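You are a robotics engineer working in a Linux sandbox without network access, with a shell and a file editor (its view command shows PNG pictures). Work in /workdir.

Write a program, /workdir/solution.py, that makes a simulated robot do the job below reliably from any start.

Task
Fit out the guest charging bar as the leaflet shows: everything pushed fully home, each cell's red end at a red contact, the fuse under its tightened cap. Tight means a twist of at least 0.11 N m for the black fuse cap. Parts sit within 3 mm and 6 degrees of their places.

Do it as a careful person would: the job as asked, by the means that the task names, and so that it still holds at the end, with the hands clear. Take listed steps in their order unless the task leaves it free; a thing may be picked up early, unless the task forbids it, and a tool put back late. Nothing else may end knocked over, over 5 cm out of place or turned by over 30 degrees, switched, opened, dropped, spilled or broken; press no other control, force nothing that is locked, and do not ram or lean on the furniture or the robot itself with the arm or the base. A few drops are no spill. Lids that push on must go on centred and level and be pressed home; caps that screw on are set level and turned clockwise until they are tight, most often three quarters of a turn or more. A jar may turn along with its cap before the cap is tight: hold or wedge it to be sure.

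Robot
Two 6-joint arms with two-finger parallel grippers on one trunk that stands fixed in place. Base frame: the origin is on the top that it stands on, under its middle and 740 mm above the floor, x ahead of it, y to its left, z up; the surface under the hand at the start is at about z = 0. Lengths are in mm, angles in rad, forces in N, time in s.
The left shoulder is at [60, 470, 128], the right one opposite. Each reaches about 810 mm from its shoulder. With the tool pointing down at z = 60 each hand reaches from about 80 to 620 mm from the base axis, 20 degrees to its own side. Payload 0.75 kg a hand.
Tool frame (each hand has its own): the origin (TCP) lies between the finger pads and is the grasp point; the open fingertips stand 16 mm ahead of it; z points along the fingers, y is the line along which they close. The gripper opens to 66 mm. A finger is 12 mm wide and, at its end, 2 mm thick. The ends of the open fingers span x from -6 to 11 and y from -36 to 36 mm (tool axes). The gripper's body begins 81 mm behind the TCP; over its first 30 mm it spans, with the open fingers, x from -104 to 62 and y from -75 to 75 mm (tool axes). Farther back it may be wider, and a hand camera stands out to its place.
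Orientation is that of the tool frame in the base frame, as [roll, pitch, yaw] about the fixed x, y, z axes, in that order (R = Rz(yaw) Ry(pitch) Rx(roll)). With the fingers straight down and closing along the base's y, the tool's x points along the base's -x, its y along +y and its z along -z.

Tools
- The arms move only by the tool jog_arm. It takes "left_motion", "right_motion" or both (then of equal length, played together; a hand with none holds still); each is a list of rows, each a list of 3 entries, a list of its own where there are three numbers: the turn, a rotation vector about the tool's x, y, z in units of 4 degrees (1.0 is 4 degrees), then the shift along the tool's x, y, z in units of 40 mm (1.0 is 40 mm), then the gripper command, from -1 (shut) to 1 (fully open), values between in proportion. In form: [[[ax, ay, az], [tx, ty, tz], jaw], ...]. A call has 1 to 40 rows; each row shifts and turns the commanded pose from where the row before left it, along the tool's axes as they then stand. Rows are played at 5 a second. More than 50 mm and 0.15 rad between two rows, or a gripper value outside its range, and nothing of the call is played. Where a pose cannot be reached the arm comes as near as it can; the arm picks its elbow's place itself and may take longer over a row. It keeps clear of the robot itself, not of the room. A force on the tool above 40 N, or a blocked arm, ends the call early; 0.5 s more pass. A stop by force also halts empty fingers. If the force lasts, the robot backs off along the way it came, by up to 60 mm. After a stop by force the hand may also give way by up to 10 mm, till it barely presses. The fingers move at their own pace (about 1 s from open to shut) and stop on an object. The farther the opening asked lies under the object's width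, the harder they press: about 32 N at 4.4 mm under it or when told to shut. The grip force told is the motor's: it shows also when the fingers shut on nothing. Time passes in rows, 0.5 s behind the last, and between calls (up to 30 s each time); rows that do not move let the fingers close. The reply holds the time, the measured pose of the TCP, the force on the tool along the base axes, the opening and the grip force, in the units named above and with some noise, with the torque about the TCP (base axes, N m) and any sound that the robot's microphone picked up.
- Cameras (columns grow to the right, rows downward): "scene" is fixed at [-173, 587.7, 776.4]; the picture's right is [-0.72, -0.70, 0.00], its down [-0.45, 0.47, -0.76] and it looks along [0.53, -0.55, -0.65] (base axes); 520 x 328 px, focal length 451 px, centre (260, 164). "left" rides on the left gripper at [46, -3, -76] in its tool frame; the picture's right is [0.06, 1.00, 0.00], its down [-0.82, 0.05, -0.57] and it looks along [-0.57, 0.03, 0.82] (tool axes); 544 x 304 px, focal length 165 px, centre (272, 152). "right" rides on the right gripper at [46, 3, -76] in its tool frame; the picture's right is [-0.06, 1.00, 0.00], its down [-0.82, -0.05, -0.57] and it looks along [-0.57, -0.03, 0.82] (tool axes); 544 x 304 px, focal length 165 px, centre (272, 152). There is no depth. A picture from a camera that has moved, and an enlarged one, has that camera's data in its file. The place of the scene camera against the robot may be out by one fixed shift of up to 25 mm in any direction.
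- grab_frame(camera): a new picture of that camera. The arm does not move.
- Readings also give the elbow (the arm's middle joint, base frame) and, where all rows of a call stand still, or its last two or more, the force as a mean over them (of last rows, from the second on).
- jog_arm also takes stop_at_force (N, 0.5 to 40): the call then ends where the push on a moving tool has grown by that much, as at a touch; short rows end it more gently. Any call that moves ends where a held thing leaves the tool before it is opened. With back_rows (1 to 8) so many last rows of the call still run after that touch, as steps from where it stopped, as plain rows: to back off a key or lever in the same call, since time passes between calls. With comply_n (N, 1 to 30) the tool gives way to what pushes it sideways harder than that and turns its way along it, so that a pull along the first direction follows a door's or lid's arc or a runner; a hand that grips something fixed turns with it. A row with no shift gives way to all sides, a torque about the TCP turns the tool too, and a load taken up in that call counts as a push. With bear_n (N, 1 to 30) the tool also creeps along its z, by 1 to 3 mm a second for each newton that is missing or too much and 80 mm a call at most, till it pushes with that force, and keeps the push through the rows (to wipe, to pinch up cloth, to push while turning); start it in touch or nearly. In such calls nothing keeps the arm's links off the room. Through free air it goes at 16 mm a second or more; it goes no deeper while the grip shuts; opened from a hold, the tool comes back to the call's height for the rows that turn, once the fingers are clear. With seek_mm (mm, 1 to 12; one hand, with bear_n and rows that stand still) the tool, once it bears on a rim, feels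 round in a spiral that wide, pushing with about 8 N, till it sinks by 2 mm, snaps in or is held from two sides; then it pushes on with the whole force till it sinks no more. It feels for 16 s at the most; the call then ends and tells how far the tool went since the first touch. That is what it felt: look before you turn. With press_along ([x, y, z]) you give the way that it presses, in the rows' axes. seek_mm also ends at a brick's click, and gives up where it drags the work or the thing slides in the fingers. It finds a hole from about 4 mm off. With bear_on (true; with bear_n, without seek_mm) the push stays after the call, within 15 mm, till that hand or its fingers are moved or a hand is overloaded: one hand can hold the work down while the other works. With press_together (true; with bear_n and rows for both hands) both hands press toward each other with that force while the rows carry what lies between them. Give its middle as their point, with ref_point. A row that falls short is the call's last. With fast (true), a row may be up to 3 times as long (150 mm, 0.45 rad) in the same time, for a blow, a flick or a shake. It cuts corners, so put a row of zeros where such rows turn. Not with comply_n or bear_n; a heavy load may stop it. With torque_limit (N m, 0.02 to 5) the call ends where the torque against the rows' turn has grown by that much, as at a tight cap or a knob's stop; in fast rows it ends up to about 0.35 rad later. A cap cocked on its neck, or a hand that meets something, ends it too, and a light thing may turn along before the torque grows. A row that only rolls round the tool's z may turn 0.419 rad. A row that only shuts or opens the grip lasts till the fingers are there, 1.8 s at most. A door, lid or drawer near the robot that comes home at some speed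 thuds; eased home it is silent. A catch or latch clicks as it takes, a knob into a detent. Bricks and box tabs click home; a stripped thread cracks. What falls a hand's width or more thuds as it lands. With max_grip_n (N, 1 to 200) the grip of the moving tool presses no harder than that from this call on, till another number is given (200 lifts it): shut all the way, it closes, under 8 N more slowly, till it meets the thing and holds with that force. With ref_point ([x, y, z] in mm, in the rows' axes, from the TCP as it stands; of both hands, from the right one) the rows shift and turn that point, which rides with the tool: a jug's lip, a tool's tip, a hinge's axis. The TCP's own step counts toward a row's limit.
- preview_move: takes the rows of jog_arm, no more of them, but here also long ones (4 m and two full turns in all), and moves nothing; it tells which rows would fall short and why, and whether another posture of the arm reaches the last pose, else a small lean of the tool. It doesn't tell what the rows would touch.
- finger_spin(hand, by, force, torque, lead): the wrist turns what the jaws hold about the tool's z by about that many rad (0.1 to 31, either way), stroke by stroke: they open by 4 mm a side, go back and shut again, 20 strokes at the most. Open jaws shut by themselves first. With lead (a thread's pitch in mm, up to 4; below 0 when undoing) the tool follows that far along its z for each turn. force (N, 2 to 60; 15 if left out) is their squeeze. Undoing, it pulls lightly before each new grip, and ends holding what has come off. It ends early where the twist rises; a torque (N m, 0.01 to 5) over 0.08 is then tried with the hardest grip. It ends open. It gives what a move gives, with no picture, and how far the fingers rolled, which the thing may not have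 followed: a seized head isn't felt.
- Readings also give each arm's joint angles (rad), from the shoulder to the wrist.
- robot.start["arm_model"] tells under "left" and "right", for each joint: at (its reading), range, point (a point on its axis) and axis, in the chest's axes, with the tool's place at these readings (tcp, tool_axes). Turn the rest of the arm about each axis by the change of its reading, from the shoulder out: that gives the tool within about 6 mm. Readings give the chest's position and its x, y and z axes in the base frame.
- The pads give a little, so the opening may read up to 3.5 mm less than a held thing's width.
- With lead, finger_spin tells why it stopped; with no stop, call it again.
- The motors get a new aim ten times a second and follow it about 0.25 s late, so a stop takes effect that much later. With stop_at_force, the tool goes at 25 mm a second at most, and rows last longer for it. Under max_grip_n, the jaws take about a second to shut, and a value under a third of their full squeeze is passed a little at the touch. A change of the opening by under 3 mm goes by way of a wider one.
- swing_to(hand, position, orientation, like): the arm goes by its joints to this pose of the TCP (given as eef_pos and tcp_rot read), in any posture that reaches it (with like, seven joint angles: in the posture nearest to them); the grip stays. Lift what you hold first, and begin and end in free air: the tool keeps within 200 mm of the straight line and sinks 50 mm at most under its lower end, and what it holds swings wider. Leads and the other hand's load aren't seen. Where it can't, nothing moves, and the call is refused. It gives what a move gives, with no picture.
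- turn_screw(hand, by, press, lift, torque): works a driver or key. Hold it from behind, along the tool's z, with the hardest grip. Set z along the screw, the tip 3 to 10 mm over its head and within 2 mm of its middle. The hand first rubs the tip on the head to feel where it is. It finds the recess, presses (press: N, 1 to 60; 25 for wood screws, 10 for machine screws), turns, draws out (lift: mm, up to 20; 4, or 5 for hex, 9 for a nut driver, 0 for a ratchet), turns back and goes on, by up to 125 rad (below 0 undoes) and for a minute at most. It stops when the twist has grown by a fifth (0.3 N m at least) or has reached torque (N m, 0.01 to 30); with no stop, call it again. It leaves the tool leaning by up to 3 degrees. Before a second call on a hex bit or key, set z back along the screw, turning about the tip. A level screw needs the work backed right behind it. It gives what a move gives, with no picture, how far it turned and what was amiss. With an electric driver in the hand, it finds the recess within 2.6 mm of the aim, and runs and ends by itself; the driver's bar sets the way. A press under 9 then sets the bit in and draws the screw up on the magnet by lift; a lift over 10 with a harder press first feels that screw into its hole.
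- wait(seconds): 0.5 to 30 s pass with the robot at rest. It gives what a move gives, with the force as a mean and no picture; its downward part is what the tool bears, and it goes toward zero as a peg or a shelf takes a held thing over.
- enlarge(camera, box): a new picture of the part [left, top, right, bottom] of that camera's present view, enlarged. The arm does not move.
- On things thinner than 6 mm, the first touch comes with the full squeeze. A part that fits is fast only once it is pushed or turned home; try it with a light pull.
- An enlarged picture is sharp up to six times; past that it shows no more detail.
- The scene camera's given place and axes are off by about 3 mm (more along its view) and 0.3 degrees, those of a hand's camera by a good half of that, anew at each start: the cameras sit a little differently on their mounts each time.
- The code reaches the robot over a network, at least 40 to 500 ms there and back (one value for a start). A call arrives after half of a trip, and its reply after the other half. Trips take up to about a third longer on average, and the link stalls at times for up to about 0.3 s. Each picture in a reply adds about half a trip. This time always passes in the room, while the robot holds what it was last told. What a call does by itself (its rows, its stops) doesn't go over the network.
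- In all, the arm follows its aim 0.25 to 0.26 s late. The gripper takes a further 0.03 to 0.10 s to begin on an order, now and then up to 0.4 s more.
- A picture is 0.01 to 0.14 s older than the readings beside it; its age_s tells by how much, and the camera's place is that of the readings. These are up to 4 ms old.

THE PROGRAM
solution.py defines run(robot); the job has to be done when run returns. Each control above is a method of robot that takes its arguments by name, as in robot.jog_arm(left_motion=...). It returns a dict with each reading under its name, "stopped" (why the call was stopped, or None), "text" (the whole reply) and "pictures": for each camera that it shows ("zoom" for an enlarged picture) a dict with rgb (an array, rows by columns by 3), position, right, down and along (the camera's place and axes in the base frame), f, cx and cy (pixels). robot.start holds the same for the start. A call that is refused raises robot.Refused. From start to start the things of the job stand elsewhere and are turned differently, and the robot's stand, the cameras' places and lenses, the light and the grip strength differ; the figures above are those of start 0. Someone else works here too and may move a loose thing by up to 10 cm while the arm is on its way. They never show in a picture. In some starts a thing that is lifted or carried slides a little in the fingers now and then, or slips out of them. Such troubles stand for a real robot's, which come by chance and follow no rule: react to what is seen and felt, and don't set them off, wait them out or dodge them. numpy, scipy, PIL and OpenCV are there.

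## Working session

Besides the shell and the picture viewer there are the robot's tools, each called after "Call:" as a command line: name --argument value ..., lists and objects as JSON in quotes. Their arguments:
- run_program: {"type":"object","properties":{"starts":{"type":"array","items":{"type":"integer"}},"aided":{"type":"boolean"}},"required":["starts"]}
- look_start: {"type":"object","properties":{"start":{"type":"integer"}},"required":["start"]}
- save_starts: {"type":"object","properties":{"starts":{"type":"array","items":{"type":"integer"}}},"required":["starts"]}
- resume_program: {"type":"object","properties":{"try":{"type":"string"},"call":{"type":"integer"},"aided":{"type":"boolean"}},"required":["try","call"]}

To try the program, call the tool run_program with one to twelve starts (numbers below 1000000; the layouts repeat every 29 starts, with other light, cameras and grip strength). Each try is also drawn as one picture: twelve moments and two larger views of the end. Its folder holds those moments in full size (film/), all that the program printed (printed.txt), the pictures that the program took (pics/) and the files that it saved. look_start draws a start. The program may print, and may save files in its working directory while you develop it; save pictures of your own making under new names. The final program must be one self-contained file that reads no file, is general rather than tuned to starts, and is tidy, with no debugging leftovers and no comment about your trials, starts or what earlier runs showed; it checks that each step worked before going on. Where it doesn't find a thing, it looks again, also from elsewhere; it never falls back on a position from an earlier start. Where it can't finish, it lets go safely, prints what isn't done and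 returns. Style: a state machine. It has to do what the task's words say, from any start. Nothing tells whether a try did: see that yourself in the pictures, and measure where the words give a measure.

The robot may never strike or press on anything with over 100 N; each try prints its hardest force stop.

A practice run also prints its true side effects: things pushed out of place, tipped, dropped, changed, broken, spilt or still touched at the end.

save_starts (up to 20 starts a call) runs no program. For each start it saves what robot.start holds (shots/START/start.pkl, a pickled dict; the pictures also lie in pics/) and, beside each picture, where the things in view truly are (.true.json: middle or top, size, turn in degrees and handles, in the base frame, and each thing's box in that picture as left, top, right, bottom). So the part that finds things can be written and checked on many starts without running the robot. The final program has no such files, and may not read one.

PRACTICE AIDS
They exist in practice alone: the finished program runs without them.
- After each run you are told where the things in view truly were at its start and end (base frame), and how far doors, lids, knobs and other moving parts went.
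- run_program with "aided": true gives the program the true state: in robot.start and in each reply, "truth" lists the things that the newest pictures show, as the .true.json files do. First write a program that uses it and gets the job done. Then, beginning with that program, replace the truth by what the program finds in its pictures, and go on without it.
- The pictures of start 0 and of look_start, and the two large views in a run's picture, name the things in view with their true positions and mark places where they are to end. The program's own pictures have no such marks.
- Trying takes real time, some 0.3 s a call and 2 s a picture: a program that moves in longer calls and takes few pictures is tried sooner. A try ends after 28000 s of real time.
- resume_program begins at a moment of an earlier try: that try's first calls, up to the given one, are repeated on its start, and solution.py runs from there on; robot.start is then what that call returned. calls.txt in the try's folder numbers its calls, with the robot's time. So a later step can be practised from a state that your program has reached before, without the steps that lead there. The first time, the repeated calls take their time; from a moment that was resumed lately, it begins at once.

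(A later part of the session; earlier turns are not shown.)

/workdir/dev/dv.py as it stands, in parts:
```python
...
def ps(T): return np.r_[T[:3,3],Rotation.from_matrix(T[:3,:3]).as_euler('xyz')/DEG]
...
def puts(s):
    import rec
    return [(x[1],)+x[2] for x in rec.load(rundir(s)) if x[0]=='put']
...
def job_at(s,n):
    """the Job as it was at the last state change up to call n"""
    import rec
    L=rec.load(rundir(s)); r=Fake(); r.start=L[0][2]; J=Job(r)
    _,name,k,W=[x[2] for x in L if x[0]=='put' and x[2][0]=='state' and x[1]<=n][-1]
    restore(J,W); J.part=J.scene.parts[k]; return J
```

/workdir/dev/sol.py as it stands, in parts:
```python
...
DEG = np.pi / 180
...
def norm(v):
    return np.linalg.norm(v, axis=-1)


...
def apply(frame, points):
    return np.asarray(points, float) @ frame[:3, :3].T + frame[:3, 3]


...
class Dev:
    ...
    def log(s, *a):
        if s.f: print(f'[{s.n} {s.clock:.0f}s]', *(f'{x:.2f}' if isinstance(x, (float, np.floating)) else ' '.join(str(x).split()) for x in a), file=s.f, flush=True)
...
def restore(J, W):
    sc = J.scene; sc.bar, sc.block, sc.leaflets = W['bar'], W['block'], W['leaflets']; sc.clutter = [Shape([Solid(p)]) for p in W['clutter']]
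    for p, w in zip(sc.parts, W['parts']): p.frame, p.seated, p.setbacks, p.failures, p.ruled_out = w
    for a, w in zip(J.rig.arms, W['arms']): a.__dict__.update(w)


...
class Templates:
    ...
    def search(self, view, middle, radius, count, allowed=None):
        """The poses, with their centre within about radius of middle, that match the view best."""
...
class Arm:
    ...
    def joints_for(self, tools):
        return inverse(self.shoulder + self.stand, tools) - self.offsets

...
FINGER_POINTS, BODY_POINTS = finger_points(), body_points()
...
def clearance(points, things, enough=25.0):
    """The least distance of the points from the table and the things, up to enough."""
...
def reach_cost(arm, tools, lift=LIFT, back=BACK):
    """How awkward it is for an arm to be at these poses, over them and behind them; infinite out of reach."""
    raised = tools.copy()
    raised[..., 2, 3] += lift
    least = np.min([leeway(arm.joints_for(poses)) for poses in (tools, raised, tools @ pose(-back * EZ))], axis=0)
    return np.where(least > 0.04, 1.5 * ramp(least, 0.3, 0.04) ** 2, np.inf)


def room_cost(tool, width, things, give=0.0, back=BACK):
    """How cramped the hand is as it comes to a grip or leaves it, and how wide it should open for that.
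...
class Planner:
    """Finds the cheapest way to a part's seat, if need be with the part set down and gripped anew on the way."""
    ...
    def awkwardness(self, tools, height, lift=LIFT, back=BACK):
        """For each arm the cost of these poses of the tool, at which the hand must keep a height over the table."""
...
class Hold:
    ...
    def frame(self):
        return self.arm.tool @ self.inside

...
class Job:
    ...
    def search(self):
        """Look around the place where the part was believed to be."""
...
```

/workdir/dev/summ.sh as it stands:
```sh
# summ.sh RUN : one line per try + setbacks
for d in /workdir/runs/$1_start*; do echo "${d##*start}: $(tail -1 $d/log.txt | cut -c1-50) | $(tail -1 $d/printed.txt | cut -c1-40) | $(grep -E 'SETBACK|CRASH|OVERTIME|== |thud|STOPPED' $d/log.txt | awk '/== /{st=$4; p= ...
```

View /workdir/runs/029_start303/film.png

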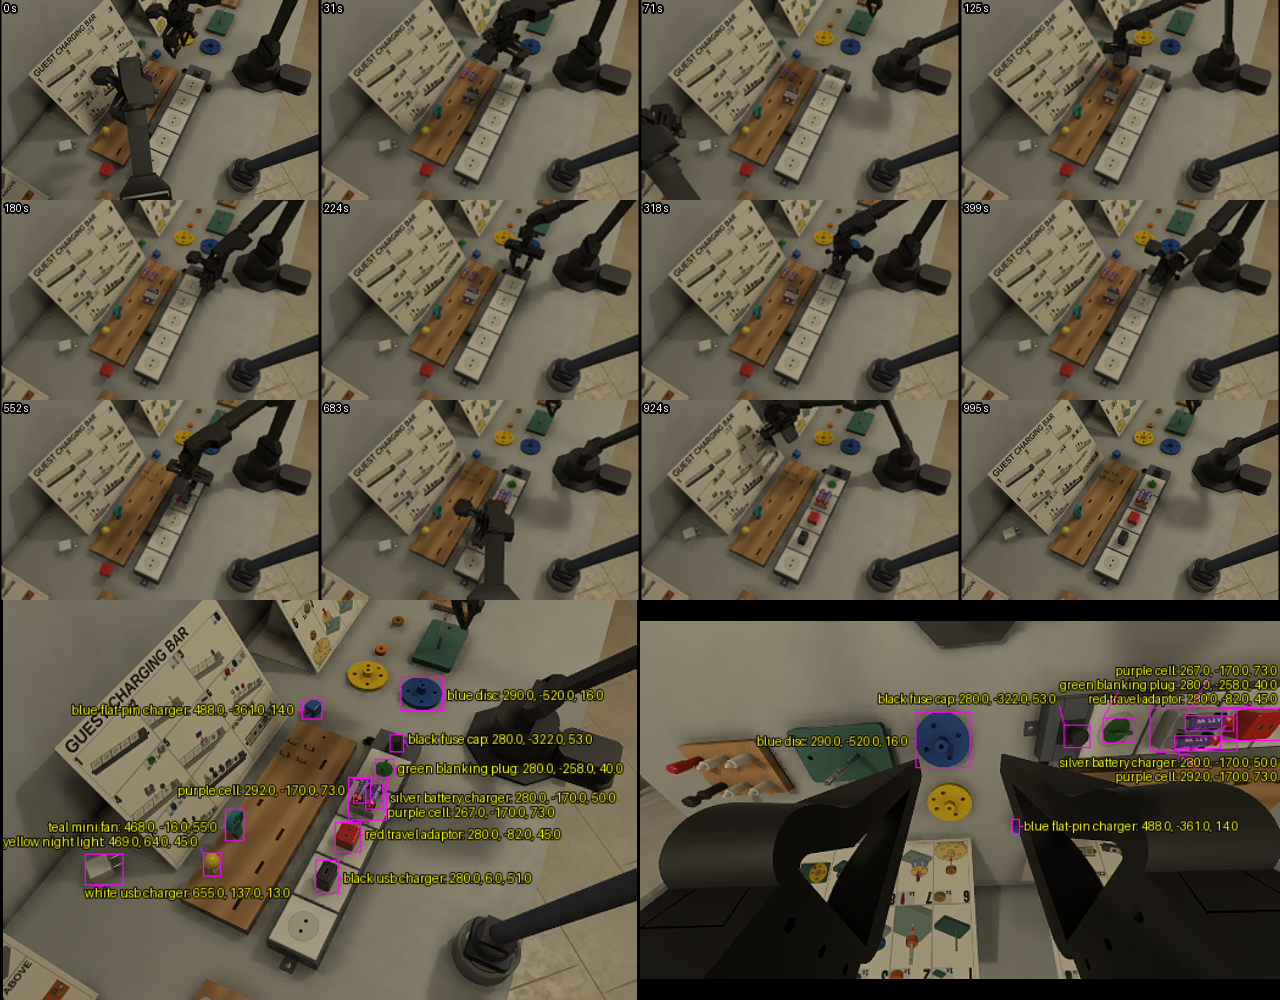

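```bash
cd /workdir/dev; sed -n 1,48p src/60_scene.py; sed -n 88,267p src/60_scene.py; cat dv.py
```

```text
# ---------------------------------------------------------------- the parts and their grips

PAD_X = 2.75
AROUND = range(0, 180, 15)


@dataclass
class Grip:
    """A way to hold a part."""
    tool: np.ndarray        # the tool's pose in the part's frame
    width: float
    cost: float             # how little it is liked
    seats: bool = False     # whether it can seat the part
    rounded: bool = False   # whether the part can twist between the pads

    def variants(self):
        """The grip itself, and shifted or turned so little that the pads still hold."""
        pads = pose((PAD_X, 0, 12))
        for roll, yaw, shift in itertools.product((0, 9, -9, 18, -18), (0, 10, -10), (0, 2.5, -2.5)):
            change = pose(shift * EX, turn(np.array([roll, 0, yaw]) * DEG))
            yield Grip(self.tool @ pads @ change @ inv(pads), self.width + (abs(roll) > 10),
                       self.cost + (roll / 10) ** 2 + (yaw / 10) ** 2 + abs(shift) / 4)

    @property
    def tilt(self):
        """The fingers' angle to the part's z; positive with the camera on the side of the pins."""
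        return np.arctan2(-self.tool[2, 0], -self.tool[2, 2])


def grips_across(bearings, width, height, beyond=6.0, cost=0.0, tilts=range(-130, 131, 10), pad=PAD_X, aside=(0, 0),
                 seats=True, rounded=False):
    """Grips that close square to the part's z on a point at that height, with the fingertips reaching somewhat beyond it."""
    grips = []
    for bearing, side, tilt in itertools.product(bearings, (1, -1), tilts):
        closing = turn(EZ * bearing * DEG) @ EX * side
        axes = axes_from(turn(-closing * tilt * DEG) @ -EZ, closing)
        grips.append(Grip(pose((*aside, height), axes) @ pose((-pad, 0, beyond - 16)), width, cost, seats, rounded))
    return grips


def grips_lengthwise(low, high, beyond, cost=2.0, bearings=range(0, 360, 15)):
    """Grips that close along the part's z, to get it out of a narrow place."""
    return [Grip(pose((low + high) / 2 * EZ, axes_from(turn(EZ * bearing * DEG) @ EX, side * EZ)) @ pose((-PAD_X, 0, beyond - 16)),
                 high - low, cost) for bearing in bearings for side in (1, -1)]



    def __post_init__(self):
        self.grips = [grip for grip in self.grips
                      if self.shape.distance(apply(grip.tool, both_fingers(INNER_FACE, grip.width))).min() > 0]

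    def templates(self):
        return Templates(self.shape, self.folds)

    @property
    def middle(self):
        return apply(self.frame, self.shape.centre)

    def rule_out(self):
        """Forget the part's pose, and look for it elsewhere first."""
        self.ruled_out, self.frame = self.ruled_out[-3:] + [self.middle * (1, 1, 0) + 25 * EZ], None

    def nearest_alike(self, frame, other):
        """Of the poses that look like the first, the one nearest to the other."""
        between = frame[:3, :3].T @ other[:3, :3]
        angle = np.arctan2(between[1, 0] - between[0, 1], between[0, 0] + between[1, 1])
        return frame @ spin(round(angle * self.folds / (2 * np.pi)) * 2 * np.pi / self.folds if self.folds else angle)

    def turned(self, frame, axes):
        """The pose turned about the middle of the part's body, along its own axes."""
        body = self.shape.solids[0].points.mean(0) if self.folds else self.shape.centre
        return frame @ pose(body, axes) @ pose(-body)

    def squared(self, frame):
        """The nearest pose that stands or lies flat."""
        upward = frame[2, :3]
        sides = np.eye(3) if self.folds else np.array([EZ, unit(upward * (1, 1, 0))])
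        side = sides[np.argmax(np.abs(sides @ upward))]
        return self.turned(frame, turn_between(side * np.sign(side @ upward), upward))

    def mistakable(self, frame):
        """Poses that have nearly the same outline."""
        quarters = [EX * 2] + ([EZ, 2 * EZ, EX, -EX, EY, -EY] if self.folds else [])
        return [self.turned(frame, turn(quarter * np.pi / 2)) for quarter in quarters]


def leaflet_parts():
    """The parts in the order of the leaflet."""
    def socket(number):
        return pose((0, (3 - number) * PITCH, PLATE_TOP)) @ spin(90 * DEG)

    def slot(x, y):
        return pose((x, y, BLOCK_TOP)) @ spin(90 * DEG)

    def box_grips(length, width, heights, beyond=6.0):
        return [grip for k, height in enumerate(heights) for bearing, size, cost in ((0, length, 0), (90, width, 0.2))
                for grip in grips_across([bearing], size, height, beyond, cost + 0.2 * k)]

    def beside_pins(height, beyond=-5):
        return grips_lengthwise(0, height, beyond, 4.0, (75, 90, 105, -75, -90, -105))

    grips = grips_across(AROUND, 6.3, 27, 3.5, tilts=range(-40, 41, 10)) + grips_lengthwise(0, 32, 2.3, 7.0) \
        + grips_across(AROUND, 6.3, 23, -1.8, 1.0, (-50, 50)) + grips_across(AROUND, 6.3, 16, 2.3, 1.0, (-90, 90))
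    fuse = Part("fuse", fuse_shape(), 0, ("white", 9), grips, [EX], pose((0, -205, 4)), pose((0, HOLDER_Y, 29)), 18, 0.8, fitting=DROP)

    grips = grips_across(AROUND, 24, 16, tilts=[0], pad=0) + grips_lengthwise(0, 26, 2, 4.0) \
        + grips_across(AROUND, 24, 13, 4, 0.5, (-150, -142, -90, -38, -30, -15, 15, 30, 38, 90, 142, 150))
    cap = Part("fuse cap", cap_shape(), 0, ("black", 24), grips, [EZ, EX], None, pose((0, HOLDER_Y, 40)), 8, 0.8,
               fitting=SCREW, least_support=0.38)

    grips = grips_across([90], 5, 12) + grips_across([0], 26, 13.5, 3, 1.2) + grips_across([0], 36, 1.25, 4, 2.0, seats=False)
    blank = Part("green blanking plug", blank_shape(), 2, ("green", 30), grips, [EZ], slot(-30, -140), socket(5), 19, 1.5)

    grips = grips_across([90], 50, 13) + grips_across([0], 62, 15, 3, 4.0) + beside_pins(24, -10) \
        + [grip for x in (-17.25, 17.25) for grip in grips_across([90], 45.2, 29, 3, 3.0, (-20, 0, 20), seats=False, aside=(x, 0))] \
        + [grip for x in (-18, 18) for grip in grips_across([90], 50, 15, 3, 2.0, range(-120, 121, 30), seats=False, aside=(x, 0))]
    silver = Part("silver battery charger", cell_charger_shape(), 1, ("red", 9), grips, [EZ, EX, -EX], slot(-30, -50), socket(4), 19, 1.5)

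    grips = grips_across(AROUND, 14.4, 0, 4, tilts=(-120, -105, -90, -75, -60, 60, 75, 90, 105, 120)) \
        + [grip for along in (-16, -7, 7, 16) for grip in grips_across(AROUND, 14.4, along, 4, 0.5, (-90, 90))] \
        + grips_lengthwise(-25.25, 25.25, 3)
    cells = [Part("purple cell", cell_shape(), 0, ("purple", 20), grips, [EX], None, pose((0, y, 33.2), ALONG_X), 11.6, 1.1, silver, CLIP)
             for y in (-12.5, 12.5)]

    grips = box_grips(38, 36, (15, 20)) + beside_pins(28)
    red = Part("red travel adaptor", adaptor_shape(), 2, ("red", 36), grips, [EX, EY, EZ], slot(-30, 40), socket(3), 19, 1.5)

    grips = box_grips(38, 26, (22, 30)) + beside_pins(40)
    black, white = (Part(colour + " USB charger", usb_charger_shape(colour), 2, (colour, 34), grips, [EX, EY], slot(-30, y),
                         socket(number), 19, 1.5, least_support=0.48) for colour, y, number in (("black", 115, 2), ("white", 190, 1)))

    grips = box_grips(28, 28, (16, 22)) + beside_pins(30)
    blue = Part("blue flat-pin charger", flat_pin_shape(), 2, ("blue", 28), grips, [EX, EY], slot(38, -5), pose(28 * EZ), 16, 1.0, red,
                best_tilt=20 * DEG)

    grips = grips_across([90], 12, 16) + grips_across([0], 20, 11, 3) + grips_across([0], 42, 49, 3, 1.5)
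    fan = Part("teal mini fan", fan_shape(), 2, ("teal", 28), grips, [EY], slot(38, 75), pose(40 * EZ), 9, 0.6, black, USB, 35 * DEG)

    grips = box_grips(20, 12, (10,), 3) + grips_across(range(0, 180, 30), 28, 35.5, 5, 0.8, rounded=True) + grips_lengthwise(-9, 50, 4)
    light = Part("yellow night light", night_light_shape(), 2, ("yellow", 26), grips, [unit((0, 1, 0.26))], slot(38, 155), pose(40 * EZ),
                 9, 0.6, white, USB, 30 * DEG)
    return [fuse, cap, blank, silver, *cells, red, black, white, blue, fan, light]


# ---------------------------------------------------------------- the room

def edge_points(corners, spacing):
    """Points along a closed polygon."""
    return np.vstack([np.linspace(a, b, int(norm(b - a) / spacing) + 2)[:-1] for a, b in zip(corners, np.roll(corners, -1, 0))])


def finger_points():
    sections = [(16, -3, 8.5, 0, 2), (-38, -20, 20, 4.5, 19), (-55, -25, 31, 4.5, 23), (-81, -25, 25, 4.5, 23)]
    rings = []
    for z in (16, 12, 7, 1, -6, -14, -23, -33, -44, -55, -68):
        low, high, inner, outer = (np.interp(-z, [-s[0] for s in sections], [s[k] for s in sections]) for k in range(1, 5))
        rings.append(edge_points(rectangle(high - low, outer - inner, z, (low + high) / 2, (inner + outer) / 2), 8 - z / 8))
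    return np.vstack(rings)


def body_points():
    half = [(62, 25), (32, 75), (-35, 75), (-104, 28)]
    outline = np.array([(x, y, 0.0) for x, y in half + [(x, -y) for x, y in half[::-1]]])
    rings = [edge_points(outline * size, 14) - 80 * EZ for size in (0.2, 0.4, 0.6, 0.8, 1)]
    rings += [edge_points(outline, 18) - z * EZ for z in (100, 125)]
    return np.vstack(rings + [circle(12, -72, 46, count=6), lathe([(55, -155), (45, -190), (40, -230)], count=10)])


FINGER_POINTS, BODY_POINTS = finger_points(), body_points()
FINGER_TIP = FINGER_POINTS[FINGER_POINTS[:, 2] > 10]
INNER_FACE = np.array([(x, 0.2 + 0.03 * back, 16 - back) for back in range(0, 55, 3)
                       for x in np.linspace(-3 - 0.33 * back, 8.5 + 0.23 * back, 7)])


def both_fingers(points, opening):
    one = points + EY * opening / 2
    return np.vstack([one, one * (1, -1, 1)])


def clearance(points, things, enough=25.0):
    """The least distance of the points from the table and the things, up to enough."""
    least = min(points[:, 2].min(), enough)
    low, high = points.min(0), points.max(0)
    for shape, frame in things:
        middle = apply(frame, shape.centre)
        if norm(np.clip(middle, low, high) - middle) < shape.radius + least:
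            local = (points - frame[:3, 3]) @ frame[:3, :3]
            near = np.maximum(shape.low - local, local - shape.high).max(1) < least
            if near.any():
                least = min(least, float(shape.distance(local[near]).min()))
    return least


class Scene:
    """Where everything is believed to be."""

    def __init__(self):
        self.bar = self.block = None
        self.leaflets, self.clutter = [], []
        self.parts = leaflet_parts()

    @property
    def loose(self):
        return [part for part in self.parts if not part.seated]

    def things(self, *without):
        """All but some parts or shapes, as (shape, pose)."""
        fixed = [(BAR, self.bar), (BLOCK, self.block), (TRUNK, np.eye(4))] + [(LEAFLET, frame) for frame in self.leaflets]
        fixed += [(shape, np.eye(4)) for shape in self.clutter]
        loose = [(part.shape, part.frame) for part in self.parts if part not in without]
        return [(shape, frame) for shape, frame in fixed + loose if frame is not None and shape not in without]

    def base_of(self, part):
        """What the part is seated on, as (shape, pose)."""
        return (BAR, self.bar) if part.host is None else (part.host.shape, part.host.frame)

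    def seat_of(self, part):
        return self.base_of(part)[1] @ part.seat

    def places_of(self, part):
        """The poses in which the part reaches into something else."""
        return [base @ place for base, place in ((self.base_of(part)[1], part.seat), (self.block, part.slot))
                if base is not None and place is not None]


import os; os.environ['OPENBLAS_NUM_THREADS']='1'
import warnings; warnings.simplefilter("ignore")
import sys,pickle,glob,time,json; sys.path.insert(0,'/workdir/dev')
from sol import *
np.set_printoptions(precision=2,suppress=True,linewidth=200)
def cam_of(p): 
    R=np.array([p['right'],p['down'],p['along']]).T; u,_,vt=np.linalg.svd(R); return pose(p['position'],u@vt)
def tool_of(r,h): return pose(r[h+'_eef_pos'],Rotation.from_euler('xyz',r[h+'_tcp_rot']).as_matrix())
def draw(view,items,scale=1,gamma=0.7,text='',others=(),crop=None):
    im=(255*(view.rgb[...,::-1]/255.)**gamma).astype('uint8'); im=cv2.resize(im,None,fx=scale,fy=scale,interpolation=cv2.INTER_CUBIC)
    for shape,T in items:
        eye=apply(inv(T),view.camera[:3,3]); px=norm(np.clip(eye,shape.low,shape.high)-eye)/view.f
        P=apply(T,shape.outline(eye,max(px*4/scale,0.2)).points); P=P[view.shows(P,others)]
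        for u in (view.project(P)[0]+0.5)*scale-0.5: cv2.circle(im,(int(round(u[0]*8)),int(round(u[1]*8))),5,(255,255,0) if shape.solids[0].colour not in('teal','blue','green') else (255,0,255),-1,cv2.LINE_AA,3)
    if crop is not None:
        c=(view.project(apply(items[0][1],items[0][0].centre))[0]*scale); im=cv2.getRectSubPix(im,(crop,crop),(float(int(c[0]))+.5,float(int(c[1]))+.5))
    cv2.putText(im,text,(3,14),0,0.45,(0,255,255),1,cv2.LINE_AA)
    return im
def sheet(ims,cols=3,out='/tmp/m.jpg'):
    h=max(i.shape[0] for i in ims);w=max(i.shape[1] for i in ims); M=np.zeros((h*((len(ims)+cols-1)//cols),w*cols,3),'uint8')
    for k,i in enumerate(ims): M[k//cols*h:k//cols*h+i.shape[0],k%cols*w:k%cols*w+i.shape[1]]=i
    cv2.imwrite(out,M,[1,92])
def ps(T): return np.r_[T[:3,3],Rotation.from_matrix(T[:3,:3]).as_euler('xyz')/DEG]
def dg(g): return np.r_[g[:3],g[3:]/DEG]
def fit_dims(build,P,free,items,rounds=4,reach=0.8,sig=1.0):
    """items: list of [views, T, prior|None]; bundle-adjust the named dimensions."""
    from scipy.spatial import cKDTree
    P=dict(P)
    for it in range(rounds):
        S=build(**P); pieces=S.solids+S.marks
        dS=[]
        for k in free:
            S2=build(**{**P,k:P[k]+0.01}); dS.append([(b.points-a.points)/0.01 for a,b in zip(pieces,S2.solids+S2.marks)])
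        n=len(free); H=np.eye(n)/sig**2; g=np.zeros(n); sup=[]
        for item in items:
            views,T,prior=item[:3]
            f=fit_shape(views,S,T,[reach*1.5,reach],prior); item[1]=T=f.frame; sup.append(f.support)
            A=np.zeros((6+n,6+n)); b=np.zeros(6+n); A[:6,:6]+=np.eye(6)*1e-3
            if prior is not None: A[:6,:6]+=prior[1]; b[:6]+=prior[1]@gap(prior[0],T)
            for v in views:
                sc=Scan(v,S,T,reach)
                if sc.count<6: continue
                off,m=sc.match(np.zeros(sc.count),sc.reach*0.6); J=np.zeros((sc.count,n)); pull=sc.jacobian[:,:3]@T[:3,:3]
                for o in np.unique(sc.line.owners):
                    r=np.flatnonzero(sc.line.owners==o); V=pieces[o].points
                    d=V[None]-sc.line.points[r][:,None]; t=(d*sc.line.tangents[r][:,None]).sum(-1); e=norm(d-t[...,None]*sc.line.tangents[r][:,None])
                    i=np.argmin(e+1e3*(t>0),1); j=np.argmin(e+1e3*(t<=0),1); a=np.arange(len(r)); w=(-t[a,i]/(t[a,j]-t[a,i]+1e-9))[:,None]
                    for k in range(n): J[r,k]=((dS[k][o][i]*(1-w)+dS[k][o][j]*w)*pull[r]).sum(1)
                R=np.hstack([sc.jacobian,J]); w=m*np.maximum(sc.weights,0.5); A+=R.T@(R*w[:,None]); b+=R.T@(off*w)
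            K=A[6:,:6]@np.linalg.inv(A[:6,:6]); H+=A[6:,6:]-K@A[:6,6:]; g+=b[6:]-K@b[:6]
        d=np.linalg.solve(H,g); sd=np.sqrt(np.diag(np.linalg.inv(H)))
        for k,x in zip(free,d): P[k]+=x
    print(' '.join(f'{k}={P[k]:.2f}({s:.2f})' for k,s in zip(free,sd)),'sup',np.array(sup) if len(sup)<16 else np.percentile(sup,[0,25,50,100]))
    return P
def views_of(d):
    import rec
    out=[]
    for x in rec.load(d):
        if x[0]=='put' and x[2][0]=='view':
            _,tag,pic,cam,white,cov,tool,op,items=x[2]
            v=View(pic,cam,white,list(zip((FINGER,FINGER_MIRRORED),cov))); v.tag,v.n,v.tool,v.op,v.items=tag,x[1],tool,op,items; out.append(v)
    return out
def survey_of(s):
    d=sorted(glob.glob(f'/workdir/runs/*_start{s}/survey.pkl'))[-1]; D=pickle.load(open(d,'rb')); out=[]
    for tag,side,tool,pic,op in D['views']:
        _,_,mount,white=D['arms'][side]; v=View(pic,tool@mount,white,fingers(inv(mount),op)); v.tag=tag; v.side=side; out.append(v)
    return D,out
def truth_of(s):
    out={}
    for c in ('scene','left','right'):
        for t in json.load(open(f'/workdir/shots/{s%29}/pics/000_{c}.true.json'))['things']: out[(t['name'],round(t['centre'][0]/10))]=t
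    return list(out.values())
TN={'fuse':'ceramic fuse','fuse cap':'black fuse cap'}
def rundir(s): return sorted(glob.glob(f'/workdir/runs/*_start{s}'))[-1] if '_' not in str(s) else '/workdir/runs/'+s
@functools.cache
def picfiles(s):
    import rec
    L=[x for x in rec.load(rundir(s)) if x[0]!='put']
    return dict(zip([k for k,x in enumerate(L) if x[0]=='enlarge'][::-1],sorted(glob.glob(rundir(s)+'/pics/*_zoom.png'),key=lambda f:-int(os.path.basename(f).split('_')[0]))))
@functools.cache
def puts(s):
    import rec
    return [(x[1],)+x[2] for x in rec.load(rundir(s)) if x[0]=='put']
def mkviews(s,vs):
    out=[]
    for n,f,c,cam,white,cov in vs:
        rgb=cv2.imread(picfiles(s)[n])[...,::-1].copy()
        out.append(View(dict(rgb=rgb,f=f,cx=c[0]+.5,cy=c[1]+.5,n=n),cam,white,list(zip((FINGER,FINGER_MIRRORED),cov))))
    return out
class Fake: Refused=KeyError
def job_at(s,n):
    """the Job as it was at the last state change up to call n"""
    import rec
    L=rec.load(rundir(s)); r=Fake(); r.start=L[0][2]; J=Job(r)
    _,name,k,W=[x[2] for x in L if x[0]=='put' and x[2][0]=='state' and x[1]<=n][-1]
    restore(J,W); J.part=J.scene.parts[k]; return J
```

```bash
cd /workdir/dev; cat src/65_find.py; cat src/32_search.py
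```

```text
# ---------------------------------------------------------------- finding things

def on_table(frame, shift, angle):
    """The prior of a thing that stands flat."""
    return frame, stiffness((shift, shift, 0.3), (0.001, 0.001, angle))


def find_block(views, scene):
    guesses = [scene.bar @ pose((x, y, 0)) for x in (148, 175) for y in range(-100, 101, 33)]
    fits = [fit_shape(views, BLOCK, guess, (22, 14, 8, 4, 2), on_table(guess, 50, 0.1), [(BAR, scene.bar)]) for guess in guesses]
    best = max(fits, key=lambda fit: fit.support)
    return best.frame if best.support > 0.4 else None


def find_leaflets(views, scene):
    """The leaflets that stand in a row behind the block."""
    guesses = [scene.bar @ pose((342, y, 0)) for y in range(-760, 761, 40)]
    fits = [fit_shape(views, LEAFLET, guess, (24, 14, 8), on_table(guess, 30, 0.04)) for guess in guesses]
    fits = [fit_shape(views, LEAFLET, fit.frame, (4, 2), on_table(fit.frame, 30, 0.04)) for fit in fits if fit.support > 0.3]
    found = []
    for fit in sorted(fits, key=lambda fit: (0.45 - fit.support) * fit.length):
        if fit.support > 0.45 and fit.length > 100 and all(norm(fit.frame[:3, 3] - other[:3, 3]) > 420 for other in found):
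            found.append(fit.frame)
    return found


def find_clutter(views, scene):
    """Large coloured things that belong to other jobs, each as a low prism."""
    clutter = []
    for view in views:
        image = view.image(1)
        coloured = (image.min(-1) < 0.62 * image.max(-1)) & (image.max(-1) > 0.3)
        strange = np.uint8(coloured & (cv2.dilate(view.mask(scene.things(TRUNK)), np.ones((13, 13))) == 0))
        strange = cv2.morphologyEx(strange, cv2.MORPH_OPEN, np.ones((5, 5)))
        for contour in cv2.findContours(strange, cv2.RETR_EXTERNAL, cv2.CHAIN_APPROX_SIMPLE)[0]:
            outline = np.float32(view.on_level(cv2.convexHull(contour)[:, 0], 14)[:, :2])
            if cv2.contourArea(outline) > 4500:
                corners = cv2.approxPolyDP(outline, 3, True)[:, 0]
                clutter.append(Shape([Solid(np.array([(x, y, z) for x, y in corners for z in (0, 34)], float))]))
    return clutter


def standing_out(view, colour, scene, without):
    """How much each pixel that no known thing explains has this colour."""
    image = view.image()
    known = [(shape, view.camera @ frame) for shape, frame in view.covers] + scene.things(BLOCK, TRUNK, LEAFLET, BAR, without)
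    free = cv2.dilate(view.mask(known), np.ones((5, 5))) == 0
    bar, block, leaflets = (view.mask([thing for thing in scene.things() if thing[0] is kind]) for kind in (BAR, BLOCK, LEAFLET))
    like = likeness(colour, image) * free
    if colour == "black":
        return like * np.where(bar, 0.5, 1)
    if colour != "white":
        return like * np.where(leaflets, 0.6, 1)
    free &= cv2.dilate(bar | leaflets, np.ones((5, 5))) == 0
    table = np.float32(free & (block == 0) & (like > 0.5))
    usual = cv2.blur(image[..., 2] * table, (91, 91)) / (cv2.blur(table, (91, 91)) + 1e-3)
    brighter = image[..., 2] / (usual + 1e-3)
    return like * free * np.where(cv2.erode(block, np.ones((5, 5))), ramp(image[..., 2], 0.3, 0.6), ramp(brighter, 1.05, 1.25))


def blobs(image, size):
    """The round bright patches of about this size in pixels, as (strength, pixel)."""
    smooth = cv2.GaussianBlur(np.float32(image), (0, 0), 0.38 * size) * (0.38 * size) ** 2 / 2
    xx, xy, yy = (cv2.Sobel(smooth, -1, order, 2 - order) for order in (2, 1, 0))
    heat = -(xx + yy) / 2 - np.hypot((xx - yy) / 2, xy)
    peaks = (heat == cv2.dilate(heat, np.ones((2 * int(size / 2) + 5,) * 2, np.uint8))) & (heat > 0.06)
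    return [(heat[row, column], (column, row)) for row, column in np.argwhere(peaks)]


def likelihood(part, place, scene):
    """How much a place counts for a part: less far from the block, and where it has been looked for in vain."""
    in_vain = sum(norm((place - other)[:2]) < 25 for other in part.ruled_out)
    return (0.7 + 0.3 * ramp(norm(place - scene.block[:3, 3]), 520, 380)) * 0.7 ** in_vain


def seeds_of(part, views, scene):
    """Places, with the view that shows them, that have a patch like the part's; the likeliest first."""
    colour, size = part.patch
    seeds = []
    for view in views:
        for strength, pixel in blobs(standing_out(view, colour, scene, part), size * view.f / (view.camera[2, 3] - 28)):
            place = view.on_level(pixel, 28)
            if norm((place[0] - 60, abs(place[1]) - 470)) > 130:
                whole = view.shows(place + circle(part.shape.radius, 0, count=12)).mean()
                free = ramp(clearance(place[None], scene.things(part, BLOCK)), -7, 0)
                seeds.append((strength * (0.3 + 0.7 * whole) * (0.3 + 0.7 * free) * likelihood(part, place, scene) ** 3, view, place))
    return [seed[1:] for seed in sorted(seeds, key=lambda seed: -seed[0])]


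def colour_share(part, frame, view, others):
    """How much of what a view shows of the part's coloured solids has their colours."""
    eye, likes = apply(inv(frame), view.camera[:3, 3]), []
    for k, solid in enumerate(part.shape.solids):
        if solid.colour != "any":
            low, high = solid.points.min(0), solid.points.max(0)
            points = (low + high) / 2 + 0.42 * (high - low) * sphere_points(int(norm(high - low) ** 2 / 60))
            points = apply(frame, points[~part.shape.hides(eye, points, np.full(len(points), k))])
            pixels = view.project(points[view.shows(points, others)])[0]
            if len(pixels):
                likes += list(likeness(solid.colour, view.sample(pixels[None]))[0])
    return np.mean(likes) if likes else 1.0


def judged(part, fit, views, scene):
    """The fit, raised out of the table, and believed the less the more it is wrongly coloured, upended, sunk or floating."""
    colour = np.mean([colour_share(part, fit.frame, view, scene.things(part, TRUNK)) for view in views])
    sunk = max(-apply(fit.frame, part.shape.points)[:, 2].min(), 0)
    toward = np.mean([unit(view.camera[:3, 3] - fit.frame[:3, 3]) for view in views], axis=0)
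    fit.frame = shifted(fit.frame, sunk * toward / max(toward[2], 0.5))
    middle = apply(fit.frame, [part.shape.centre])
    body = apply(fit.frame, part.shape.hull[part.shape.hull[:, 2] >= 0])
    everything = apply(fit.frame, part.shape.hull)
    things = scene.things(part)
    outside = min(clearance(middle, things) - 8, clearance(everything, things))
    for place in scene.places_of(part):
        if norm((fit.frame - place)[:2, 3]) < 10:
            outside = clearance(body, things) if part.fitting in (PLUG, USB) else 0
    fit.belief = ramp(colour, 0.1, 0.55) * (1 - 0.35 * ramp(lean_of(fit.frame), 105 * DEG, 140 * DEG)) * ramp(outside, -20, -7) \
        * ramp(sunk * min(len(views), 2), 30, 10) * ramp(clearance(apply(fit.frame, part.shape.points), things), 20, 4)
    return fit


def fit_part(part, views, guesses, scene, spread):
    """The part's best pose near any of the guesses, in the sharpest views that show it."""
    others = scene.things(part, TRUNK)
    middle = apply(guesses[0], part.shape.centre)
    around = apply(guesses[0], part.shape.solids[0].points)
    shown = [view.shows(around, others).mean() for view in views]
    views = [view for view, share in zip(views, shown) if share > max(0.6 * max(shown), 0.2)]
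    views = sorted(views, key=lambda view: view.f / norm(view.camera[:3, 3] - middle))[-3:]
    if not views:
        return Fit(guesses[0])

    def best_of(starts, reach, lean, fits=()):
        fits = [*fits, *(judged(part, fit_shape(views, part.shape, start, narrowing(reach, views, start),
                                                (start, stiffness(20, (lean, lean, 0.5))), others, 1.0), views, scene)
                         for start in starts)]
        return max(fits, key=lambda fit: fit.evidence)

    best = best_of(guesses, spread, 0.5)
    best = best_of([part.squared(guess) for guess in guesses], spread, 0.003, [best])
    best = best_of(part.mistakable(best.frame), 6, 0.3, [best])
    better = judged(part, best_fit(views, part.shape, [best.frame], 6, None, others, 1.0), views, scene)
    best = max(best, better, key=lambda fit: fit.evidence)
    square = best_of([part.squared(best.frame)], 6, 0.002)
    return square if square.evidence > 0.9 * best.evidence else best


def search_near(part, view, place, radius, views, scene):
    """The part's best pose in any attitude about a place."""
    others = scene.things(part, TRUNK, BLOCK, BAR, LEAFLET)
    fits = [fit_shape([view], part.shape, guess, narrowing(5, [view], guess), (guess, stiffness(12, 1.0)), others)
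            for guess in part.templates.search(view, place, radius, 10, lambda attitudes: attitudes[:, 2, 2] > -0.6)]
    fits = sorted(fits, key=lambda fit: -fit.evidence * colour_share(part, fit.frame, view, others))[:4]
    if fits[0].support < 0.3:
        return Fit(fits[0].frame)
    return fit_part(part, views, [fit.frame for fit in fits], scene, 7)


def see_base(part, view, guess, frame, scene, spread):
    """The pose in a view of what the part goes into, with the part at this pose before it."""
    shape, known = scene.base_of(part)
    others = scene.things(part, part.host, BAR, TRUNK) + [(part.shape, frame)]
    seat = apply(guess, part.seat[:3, 3])
    anchor = shifted(known, seat - apply(known, part.seat[:3, 3]))
    doubt = stiffness(0.6 * spread, (0.008, 0.008, 0.02 if part.host else 0.008), lever=seat - anchor[:3, 3])
    fit = best_fit([view], shape, [guess], spread, (anchor, doubt), others, tries=3 if spread > 3 else 0)
    D.log("  base", apply(fit.frame, part.seat[:3, 3]) - seat, "total", dg(gap(fit.frame @ part.seat, known @ part.seat)), fit.support, fit.length)  #D
    return fit.frame if fit.support > 0.25 else guess


def plainness(part):
    """Parts that are easily mistaken for others are looked for last."""
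    colour, size = part.patch
    return colour in ("black", "white"), colour == "white", -size


def find_part(part, views, scene):
    """The part's best fit anywhere in the views."""
    best, tried = Fit(pose()), []
    if part.slot is not None:
        stored = scene.block @ part.slot
        best = fit_shape(views, part.shape, stored, (4, 2, 1.5), on_table(stored, 2, 0.05), scene.things(part), 1.0)
        best = judged(part, best, views, scene)
        best.belief *= likelihood(part, stored[:3, 3], scene)
        if best.support * best.belief > 0.75 * part.least_support:
            return best
    for view, place in seeds_of(part, views, scene):
        if sum(norm(place - other) < 22 for other in tried) < (3 if norm(place - best.frame[:3, 3]) < 45 else 2):
            tried.append(place)
            fit = search_near(part, view, place, max(part.shape.radius - 0.6 * part.patch[1], 10), views, scene)
            fit.belief *= likelihood(part, apply(fit.frame, part.shape.centre), scene)
            best = max(best, fit, key=lambda fit: fit.evidence)
        sure = best.support * best.belief * min(best.length / (8 * part.shape.radius), 1) ** 0.5
        if len(tried) > 1 + 40 * ramp(sure - part.least_support, 0.2, -0.05) ** 2:
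            break
    return best



class Templates:
    """A shape's outlines from all around, for finding it in any attitude."""
    SAMPLES, ROLLS, WAYS = 64, 30, 16

    def __init__(self, shape, folds):
        self.shape = shape
        if folds == 0:
            sides = np.array([[0, np.sin(a), np.cos(a)] for a in np.linspace(0.05, np.pi - 0.05, 17)])
        else:
            sides = sphere_points(220)
            sides = sides[sides[:, 1] >= 0] if folds == 2 else sides
        rolls = np.array([turn(EZ * 2 * np.pi * k / self.ROLLS) for k in range(self.ROLLS)])
        lines = [shape.outline(shape.centre + 220 * side, 0.5) for side in sides]
        self.lengths = np.array([shape.weights[line.owners].sum() / 2 for line in lines])
        lines = [line.only(np.linspace(0, len(line.points) - 1, self.SAMPLES).astype(int)) for line in lines]
        self.points = np.float32([line.points - shape.centre for line in lines])
        self.tangents = np.float32([line.tangents for line in lines])
        self.owners = np.array([line.owners for line in lines])
        facing = np.array([axes_from(-side, EX).T for side in sides])
        self.turns = np.float32(rolls[None] @ facing[:, None]).reshape(-1, 3, 3)
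        self.sides = np.repeat(np.arange(len(sides)), self.ROLLS)

    def responses(self, view, places, scale):
        """For each colour of the shape and each way that an edge may face, a map of how it fits."""
        level = int(np.clip(round(np.log2(scale * view.f / norm(places[0, 0] - view.camera[:3, 3]))), 0, 3))
        patch = view.sample(view.project(places)[0], level)
        coarse = places[1::3, 1::3]
        seen = view.shows(coarse.reshape(-1, 3)).reshape(coarse.shape[:2]).astype(np.uint8)
        seen = cv2.erode(cv2.resize(seen, patch.shape[:2], interpolation=cv2.INTER_NEAREST), np.ones((5, 5))) > 0
        light = cv2.blur(patch.mean(-1), (5, 5))
        dx, dy = (cv2.Sobel(patch, -1, a, 1 - a) / 4 for a in (1, 0))
        colours = np.unique(self.shape.colours)
        likes = [cv2.blur(likeness(COLOURS[c], patch), (3, 3)) for c in colours]
        maps = np.zeros((len(colours), self.WAYS) + seen.shape, np.uint8)
        for way in range(self.WAYS):
            c, s = np.float32([np.cos(2 * np.pi * way / self.WAYS), np.sin(2 * np.pi * way / self.WAYS)])
            across, along = contrast(c * dx + s * dy, light) ** 2, contrast(c * dy - s * dx, light) ** 2
            edge = across / (across + 0.09 ** 2 + 4 * along)
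            for k, like in enumerate(likes):
                out = (round(2 * float(s)), round(2 * float(c)))
                value = edge * (0.15 + 0.85 * np.roll(like, out, (0, 1)))
                if COLOURS[colours[k]] in HUES:
                    value *= 1 - 0.5 * np.roll(like, (-out[0], -out[1]), (0, 1))
                value = cv2.dilate(np.where(seen, value, 0.25).astype(np.float32), np.ones((3, 3)))
                maps[k, way] = 127 * (cv2.blur(value, (3, 3)) + cv2.dilate(value, np.ones((3, 3))))
        return maps, np.searchsorted(colours, self.shape.colours)

    def search(self, view, middle, radius, count, allowed=None):
        """The poses, with their centre within about radius of middle, that match the view best."""
        shape, eye = self.shape, view.camera[:3, 3]
        distance, axes = norm(middle - eye), axes_from(middle - eye, view.camera[:3, 1])
        scale = shape.radius / 32
        steps = int(np.ceil(radius / scale / 2))
        half = 2 * steps + 42
        grid = np.arange(-half, half + 1) * scale
        maps, colour_of = self.responses(view, middle + grid[:, None] * axes[:, 0] + grid[:, None, None] * axes[:, 1], scale)
        windows = np.lib.stride_tricks.sliding_window_view(maps, (4 * steps + 1,) * 2, (2, 3))[..., ::2, ::2]
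        tried = np.arange(len(self.turns)) if allowed is None else np.flatnonzero(allowed(axes @ self.turns))
        scores, places = np.zeros(len(tried)), np.zeros(len(tried), int)
        batch = max(1, 60000 // (2 * steps + 1) ** 2)
        for first in range(0, len(tried), batch):
            some = slice(first, first + batch)
            turns, sides = self.turns[tried[some]].transpose(0, 2, 1), self.sides[tried[some]]
            points, tangents, owners = self.points[sides] @ turns, self.tangents[sides] @ turns, self.owners[sides]
            cells = np.clip(np.rint(points[..., :2] / (1 + points[..., 2:] / distance) / scale).astype(int) + 42, 0, 84)
            ways = np.rint(np.arctan2(tangents[..., 0], -tangents[..., 1]) * self.WAYS / (2 * np.pi)).astype(int)
            values = windows[colour_of[owners], ways % self.WAYS, cells[..., 1], cells[..., 0]]
            weights = np.float32(shape.weights[owners])[:, None]
            means = (weights @ values.reshape(len(sides), self.SAMPLES, -1).astype(np.float32))[:, 0] / weights.sum(2)
            scores[some], places[some] = (means.max(1) / 254 - 0.25) * self.lengths[sides] ** 0.5, means.argmax(1)
        found = []
        for k in np.argsort(-scores)[:12 * count]:
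            attitude = axes @ self.turns[tried[k]]
            if all(np.trace(attitude.T @ other[:3, :3]) < 1 + 2 * np.cos(22 * DEG) for other in found):
                row, column = np.array(divmod(places[k], 2 * steps + 1)) - steps
                centre = middle + 2 * scale * (column * axes[:, 0] + row * axes[:, 1])
                attitude = axes_from(attitude[:, 2], attitude[:, 1])
                found.append(pose(centre - attitude @ shape.centre, attitude))
        return found[:count]
```

```bash
cd /workdir/dev; cat > t_tmp.py <<'E'
from dv import *
J=job_at('029_start303',357); 
L=[x for x in puts('029_start303') if x[1]=='state' and x[0]==358 and x[2]=='PLAN'][0]; restore(J,L[4]); p=J.part
print(ps(p.frame),p.middle,[ps(l) for l in J.scene.leaflets],[c.points[:,:2].mean(0) for c in J.scene.clutter])
arm=J.rig.arms[0]; print(arm.side)
P=Planner(p,J.scene,J.rig.arms)
for g in p.grips:
    T=p.frame@g.tool
    if T[2,2]<-0.3:
        q=arm.joints_for(T)
        if q[2]>0.3: print(g.width,round(g.tilt/DEG),ps(T),'z',T[:3,2],'q',q,'reach',reach_cost(arm,T[None]),'awk',P.awkwardness(T[None],5)[0],'room',room_cost(T,g.width,P.things),'body',round(clearance(apply(T,BODY_POINTS),P.things),1))
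E
python3 t_tmp.py
```

```text
[650.46 134.03  13.    89.97  -0.01 145.33] [656.43 142.67  13.  ] [array([ 628.68, -120.15,    2.46,    0.05,    0.04,   -1.54]), array([ 634.25, -685.02,    0.25,    0.03,    0.02,    0.45]), array([625.92, 534.9 ,   0.05,  -0.  ,   0.  ,  -0.56])] [array([ 291.44, -512.68]), array([ 419.98, -517.54]), array([ 317.49, -514.28]), array([319.42, 310.43]), array([422.27, 448.25]), array([340.54, 289.29])]
left
```

```bash
cd /workdir/dev; cat > /tmp/f.py <<'E'
import glob,re,numpy as np
n=0
for d in sorted(glob.glob('/workdir/runs/0[12][0-9]_*')):
    try: L=open(d+'/log.txt').read().split('\n')
    except Exception: continue
    if 'resumed' in L[0]: continue
    n+=1; last=None; held=False; part=None; flag=False
    for l in L:
        m=re.search(r'== (\w+) (.*) cpu',l)
        if m:
            if m[2]!=part: last=None; held=False; flag=False
            part=m[2]
            if m[1] in('GRIP',): held=True
        m=re.search(r'located \[(.*?)\] \[(.*?)\]',l)
        if m:
            v=np.array(m[1].split(),float); s=max(map(float,m[2].split()))
            if s>0.45:
                if last is not None and not held and np.linalg.norm(v[:2]-last[:2])>15: print(d[-13:],part,last,v,round(np.linalg.norm(v[:2]-last[:2])))
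                last=v
print(n)
E
python3 /tmp/f.py
```

```text
Traceback (most recent call last):
  File "/tmp/f.py", line 16, in <module>
    v=np.array(m[1].split(),float); s=max(map(float,m[2].split()))
                                      ~~~^^^^^^^^^^^^^^^^^^^^^^^^^
ValueError: could not convert string to float: '(np.float64(0.53),'
```

```bash
cd /workdir/dev; sed -i 's/s=max(map(float,m\[2\].split()))/s=max(map(float,re.findall(r"\\d\\.\\d*",m[2])))/' /tmp/f.py; python3 /tmp/f.py
```

```text
s/017_start25 fuse cap [ 323.3 -282.9    1.6    0.     0.    20.4] [ 313.9 -269.2   34.5   90.   -53.9   90.5] 17
s/017_start25 fuse cap [ 313.9 -269.2   34.5   90.   -53.9   90.5] [ 295.2 -342.     1.8   -0.    -0.  -140.5] 75
ns/020_start4 black USB charger [ 262.4 -248.5   27.7   73.8   90.   -15.8] [ 263.5 -289.2   23.9  -44.1   84.8   47.6] 41
ns/020_start6 fuse cap [ 3.866e+02 -3.200e+02  3.000e-01 -0.000e+00 -0.000e+00  5.700e+01] [ 3.933e+02 -2.502e+02  3.000e-01 -0.000e+00 -0.000e+00  1.251e+02] 70
s/023_start28 fuse cap [ 4.947e+02 -3.829e+02  4.000e-01 -0.000e+00 -0.000e+00  1.176e+02] [ 545.6 -415.2    0.    -0.     0.    50.9] 60
/027_start215 black USB charger [ 204.8  223.4   13.    90.    -0.  -161.7] [166.2 261.3  13.  -90.   -0.   14.9] 54
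/028_start234 black USB charger [407.  242.   13.   90.   -0.  -15.7] [495.4 271.6  13.  -90.    0.  151.8] 93
/029_start303 white USB charger [568.  151.9  13.   90.    0.  132.2] [650.5 134.   13.   90.   -0.  145.3] 84
/029_start303 white USB charger [650.5 133.7  13.  -90.   -0.  -35. ] [ 525.9 -206.8   20.2   35.7   -0.8   88.8] 363
132
```

```bash
cd /workdir/runs; grep -H "not where it had been" 0[12]*/printed.txt | cut -c1-100 | uniq -c | awk '{$1=$1};1' | tail -70 | sed 's/, search: it was not where it had been//; s#/printed.txt##' | tr '\n' ';'; echo; awk '/== LOCATE blue/{f=1} f' 029_start309/log.txt | grep -v "==" | cut -c1-160 | head -12
```

```text
1 017_start25:fuse cap;2 020_start13:green blanking plug;1 020_start4:fuse cap;1 020_start6:fuse cap;1 021_start16:fuse cap;2 021_start16:blue flat-pin charger;1 021_start17:silver battery charger;1 021_start17:white USB charger;1 021_start22:black USB charger;1 023_start28:fuse cap;1 023_start37:yellow night light;1 023_start41:yellow night light;2 023_start42:black USB charger;1 024_start99:purple cell;1 026_start208:fuse cap;1 026_start209:red travel adaptor;1 026_start229:fuse cap;1 027_start215:black USB charger;1 028_start234:black USB charger;1 029_start300:silver battery charger;7 029_start303:white USB charger;1 029_start309:blue flat-pin charger;1 029_start342:yellow night light;
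[377 846s] located [ 489.4 -354. 16. -0. 0. -80.3] [0.34 0.34 0. ] 0.85 moved [-0.1 1.3 0. 0. 0.1 -0.3]
[377 846s] leg right w 28 tilt 10.00 tool [ 490.4 -353.8 42.3 180. 10. -170.3] goal [274.4 -34.9 68. 0. 0. -90.3] True
[380 854s] near [ 1.6 0.1 -4.6 1.9 1.3 0.1] 0.28 0.02 183.20 0.00
[380 854s] SETBACK it is no longer there
[384 860s] located [ 503.8 -371.2 29. 25. 6.4 62.1] [0. 0. 0.] 1.00 moved [ 14.4 -17.2 13. -2.4 26.1 -38.3]
[388 868s] searched [ 570.9 -371.1 14. 82. 90. -30. ] 0.59 1.00
[388 868s] SETBACK it was not where it had been
[392 877s] located [ 572.3 -372. 14. 8.9 90. -101.4] [0.68 0.68 0.68] 1.00 moved [ 1.3 -0.8 -0. -0. 0. 1.6]
[392 877s] leg right w 28 tilt 109.77 tool [ 564.4 -387.8 25.1 171. 20. 69.7] goal [ 168.5 -253.5 14. 8.9 90. 158.9] False
[395 887s] near [-1. -0.6 -3.2 -0.3 -0.1 -0.1] 0.65 0.56 150.32 0.97
[397 890s] near [-0.1 -0.6 0. -0.2 -0.7 0.4] 0.63 0.63 150.09 0.97
[399 894s] miss 18 [-0.29 -1.29 0.07] [16.1, 4.5, -1.2]
```

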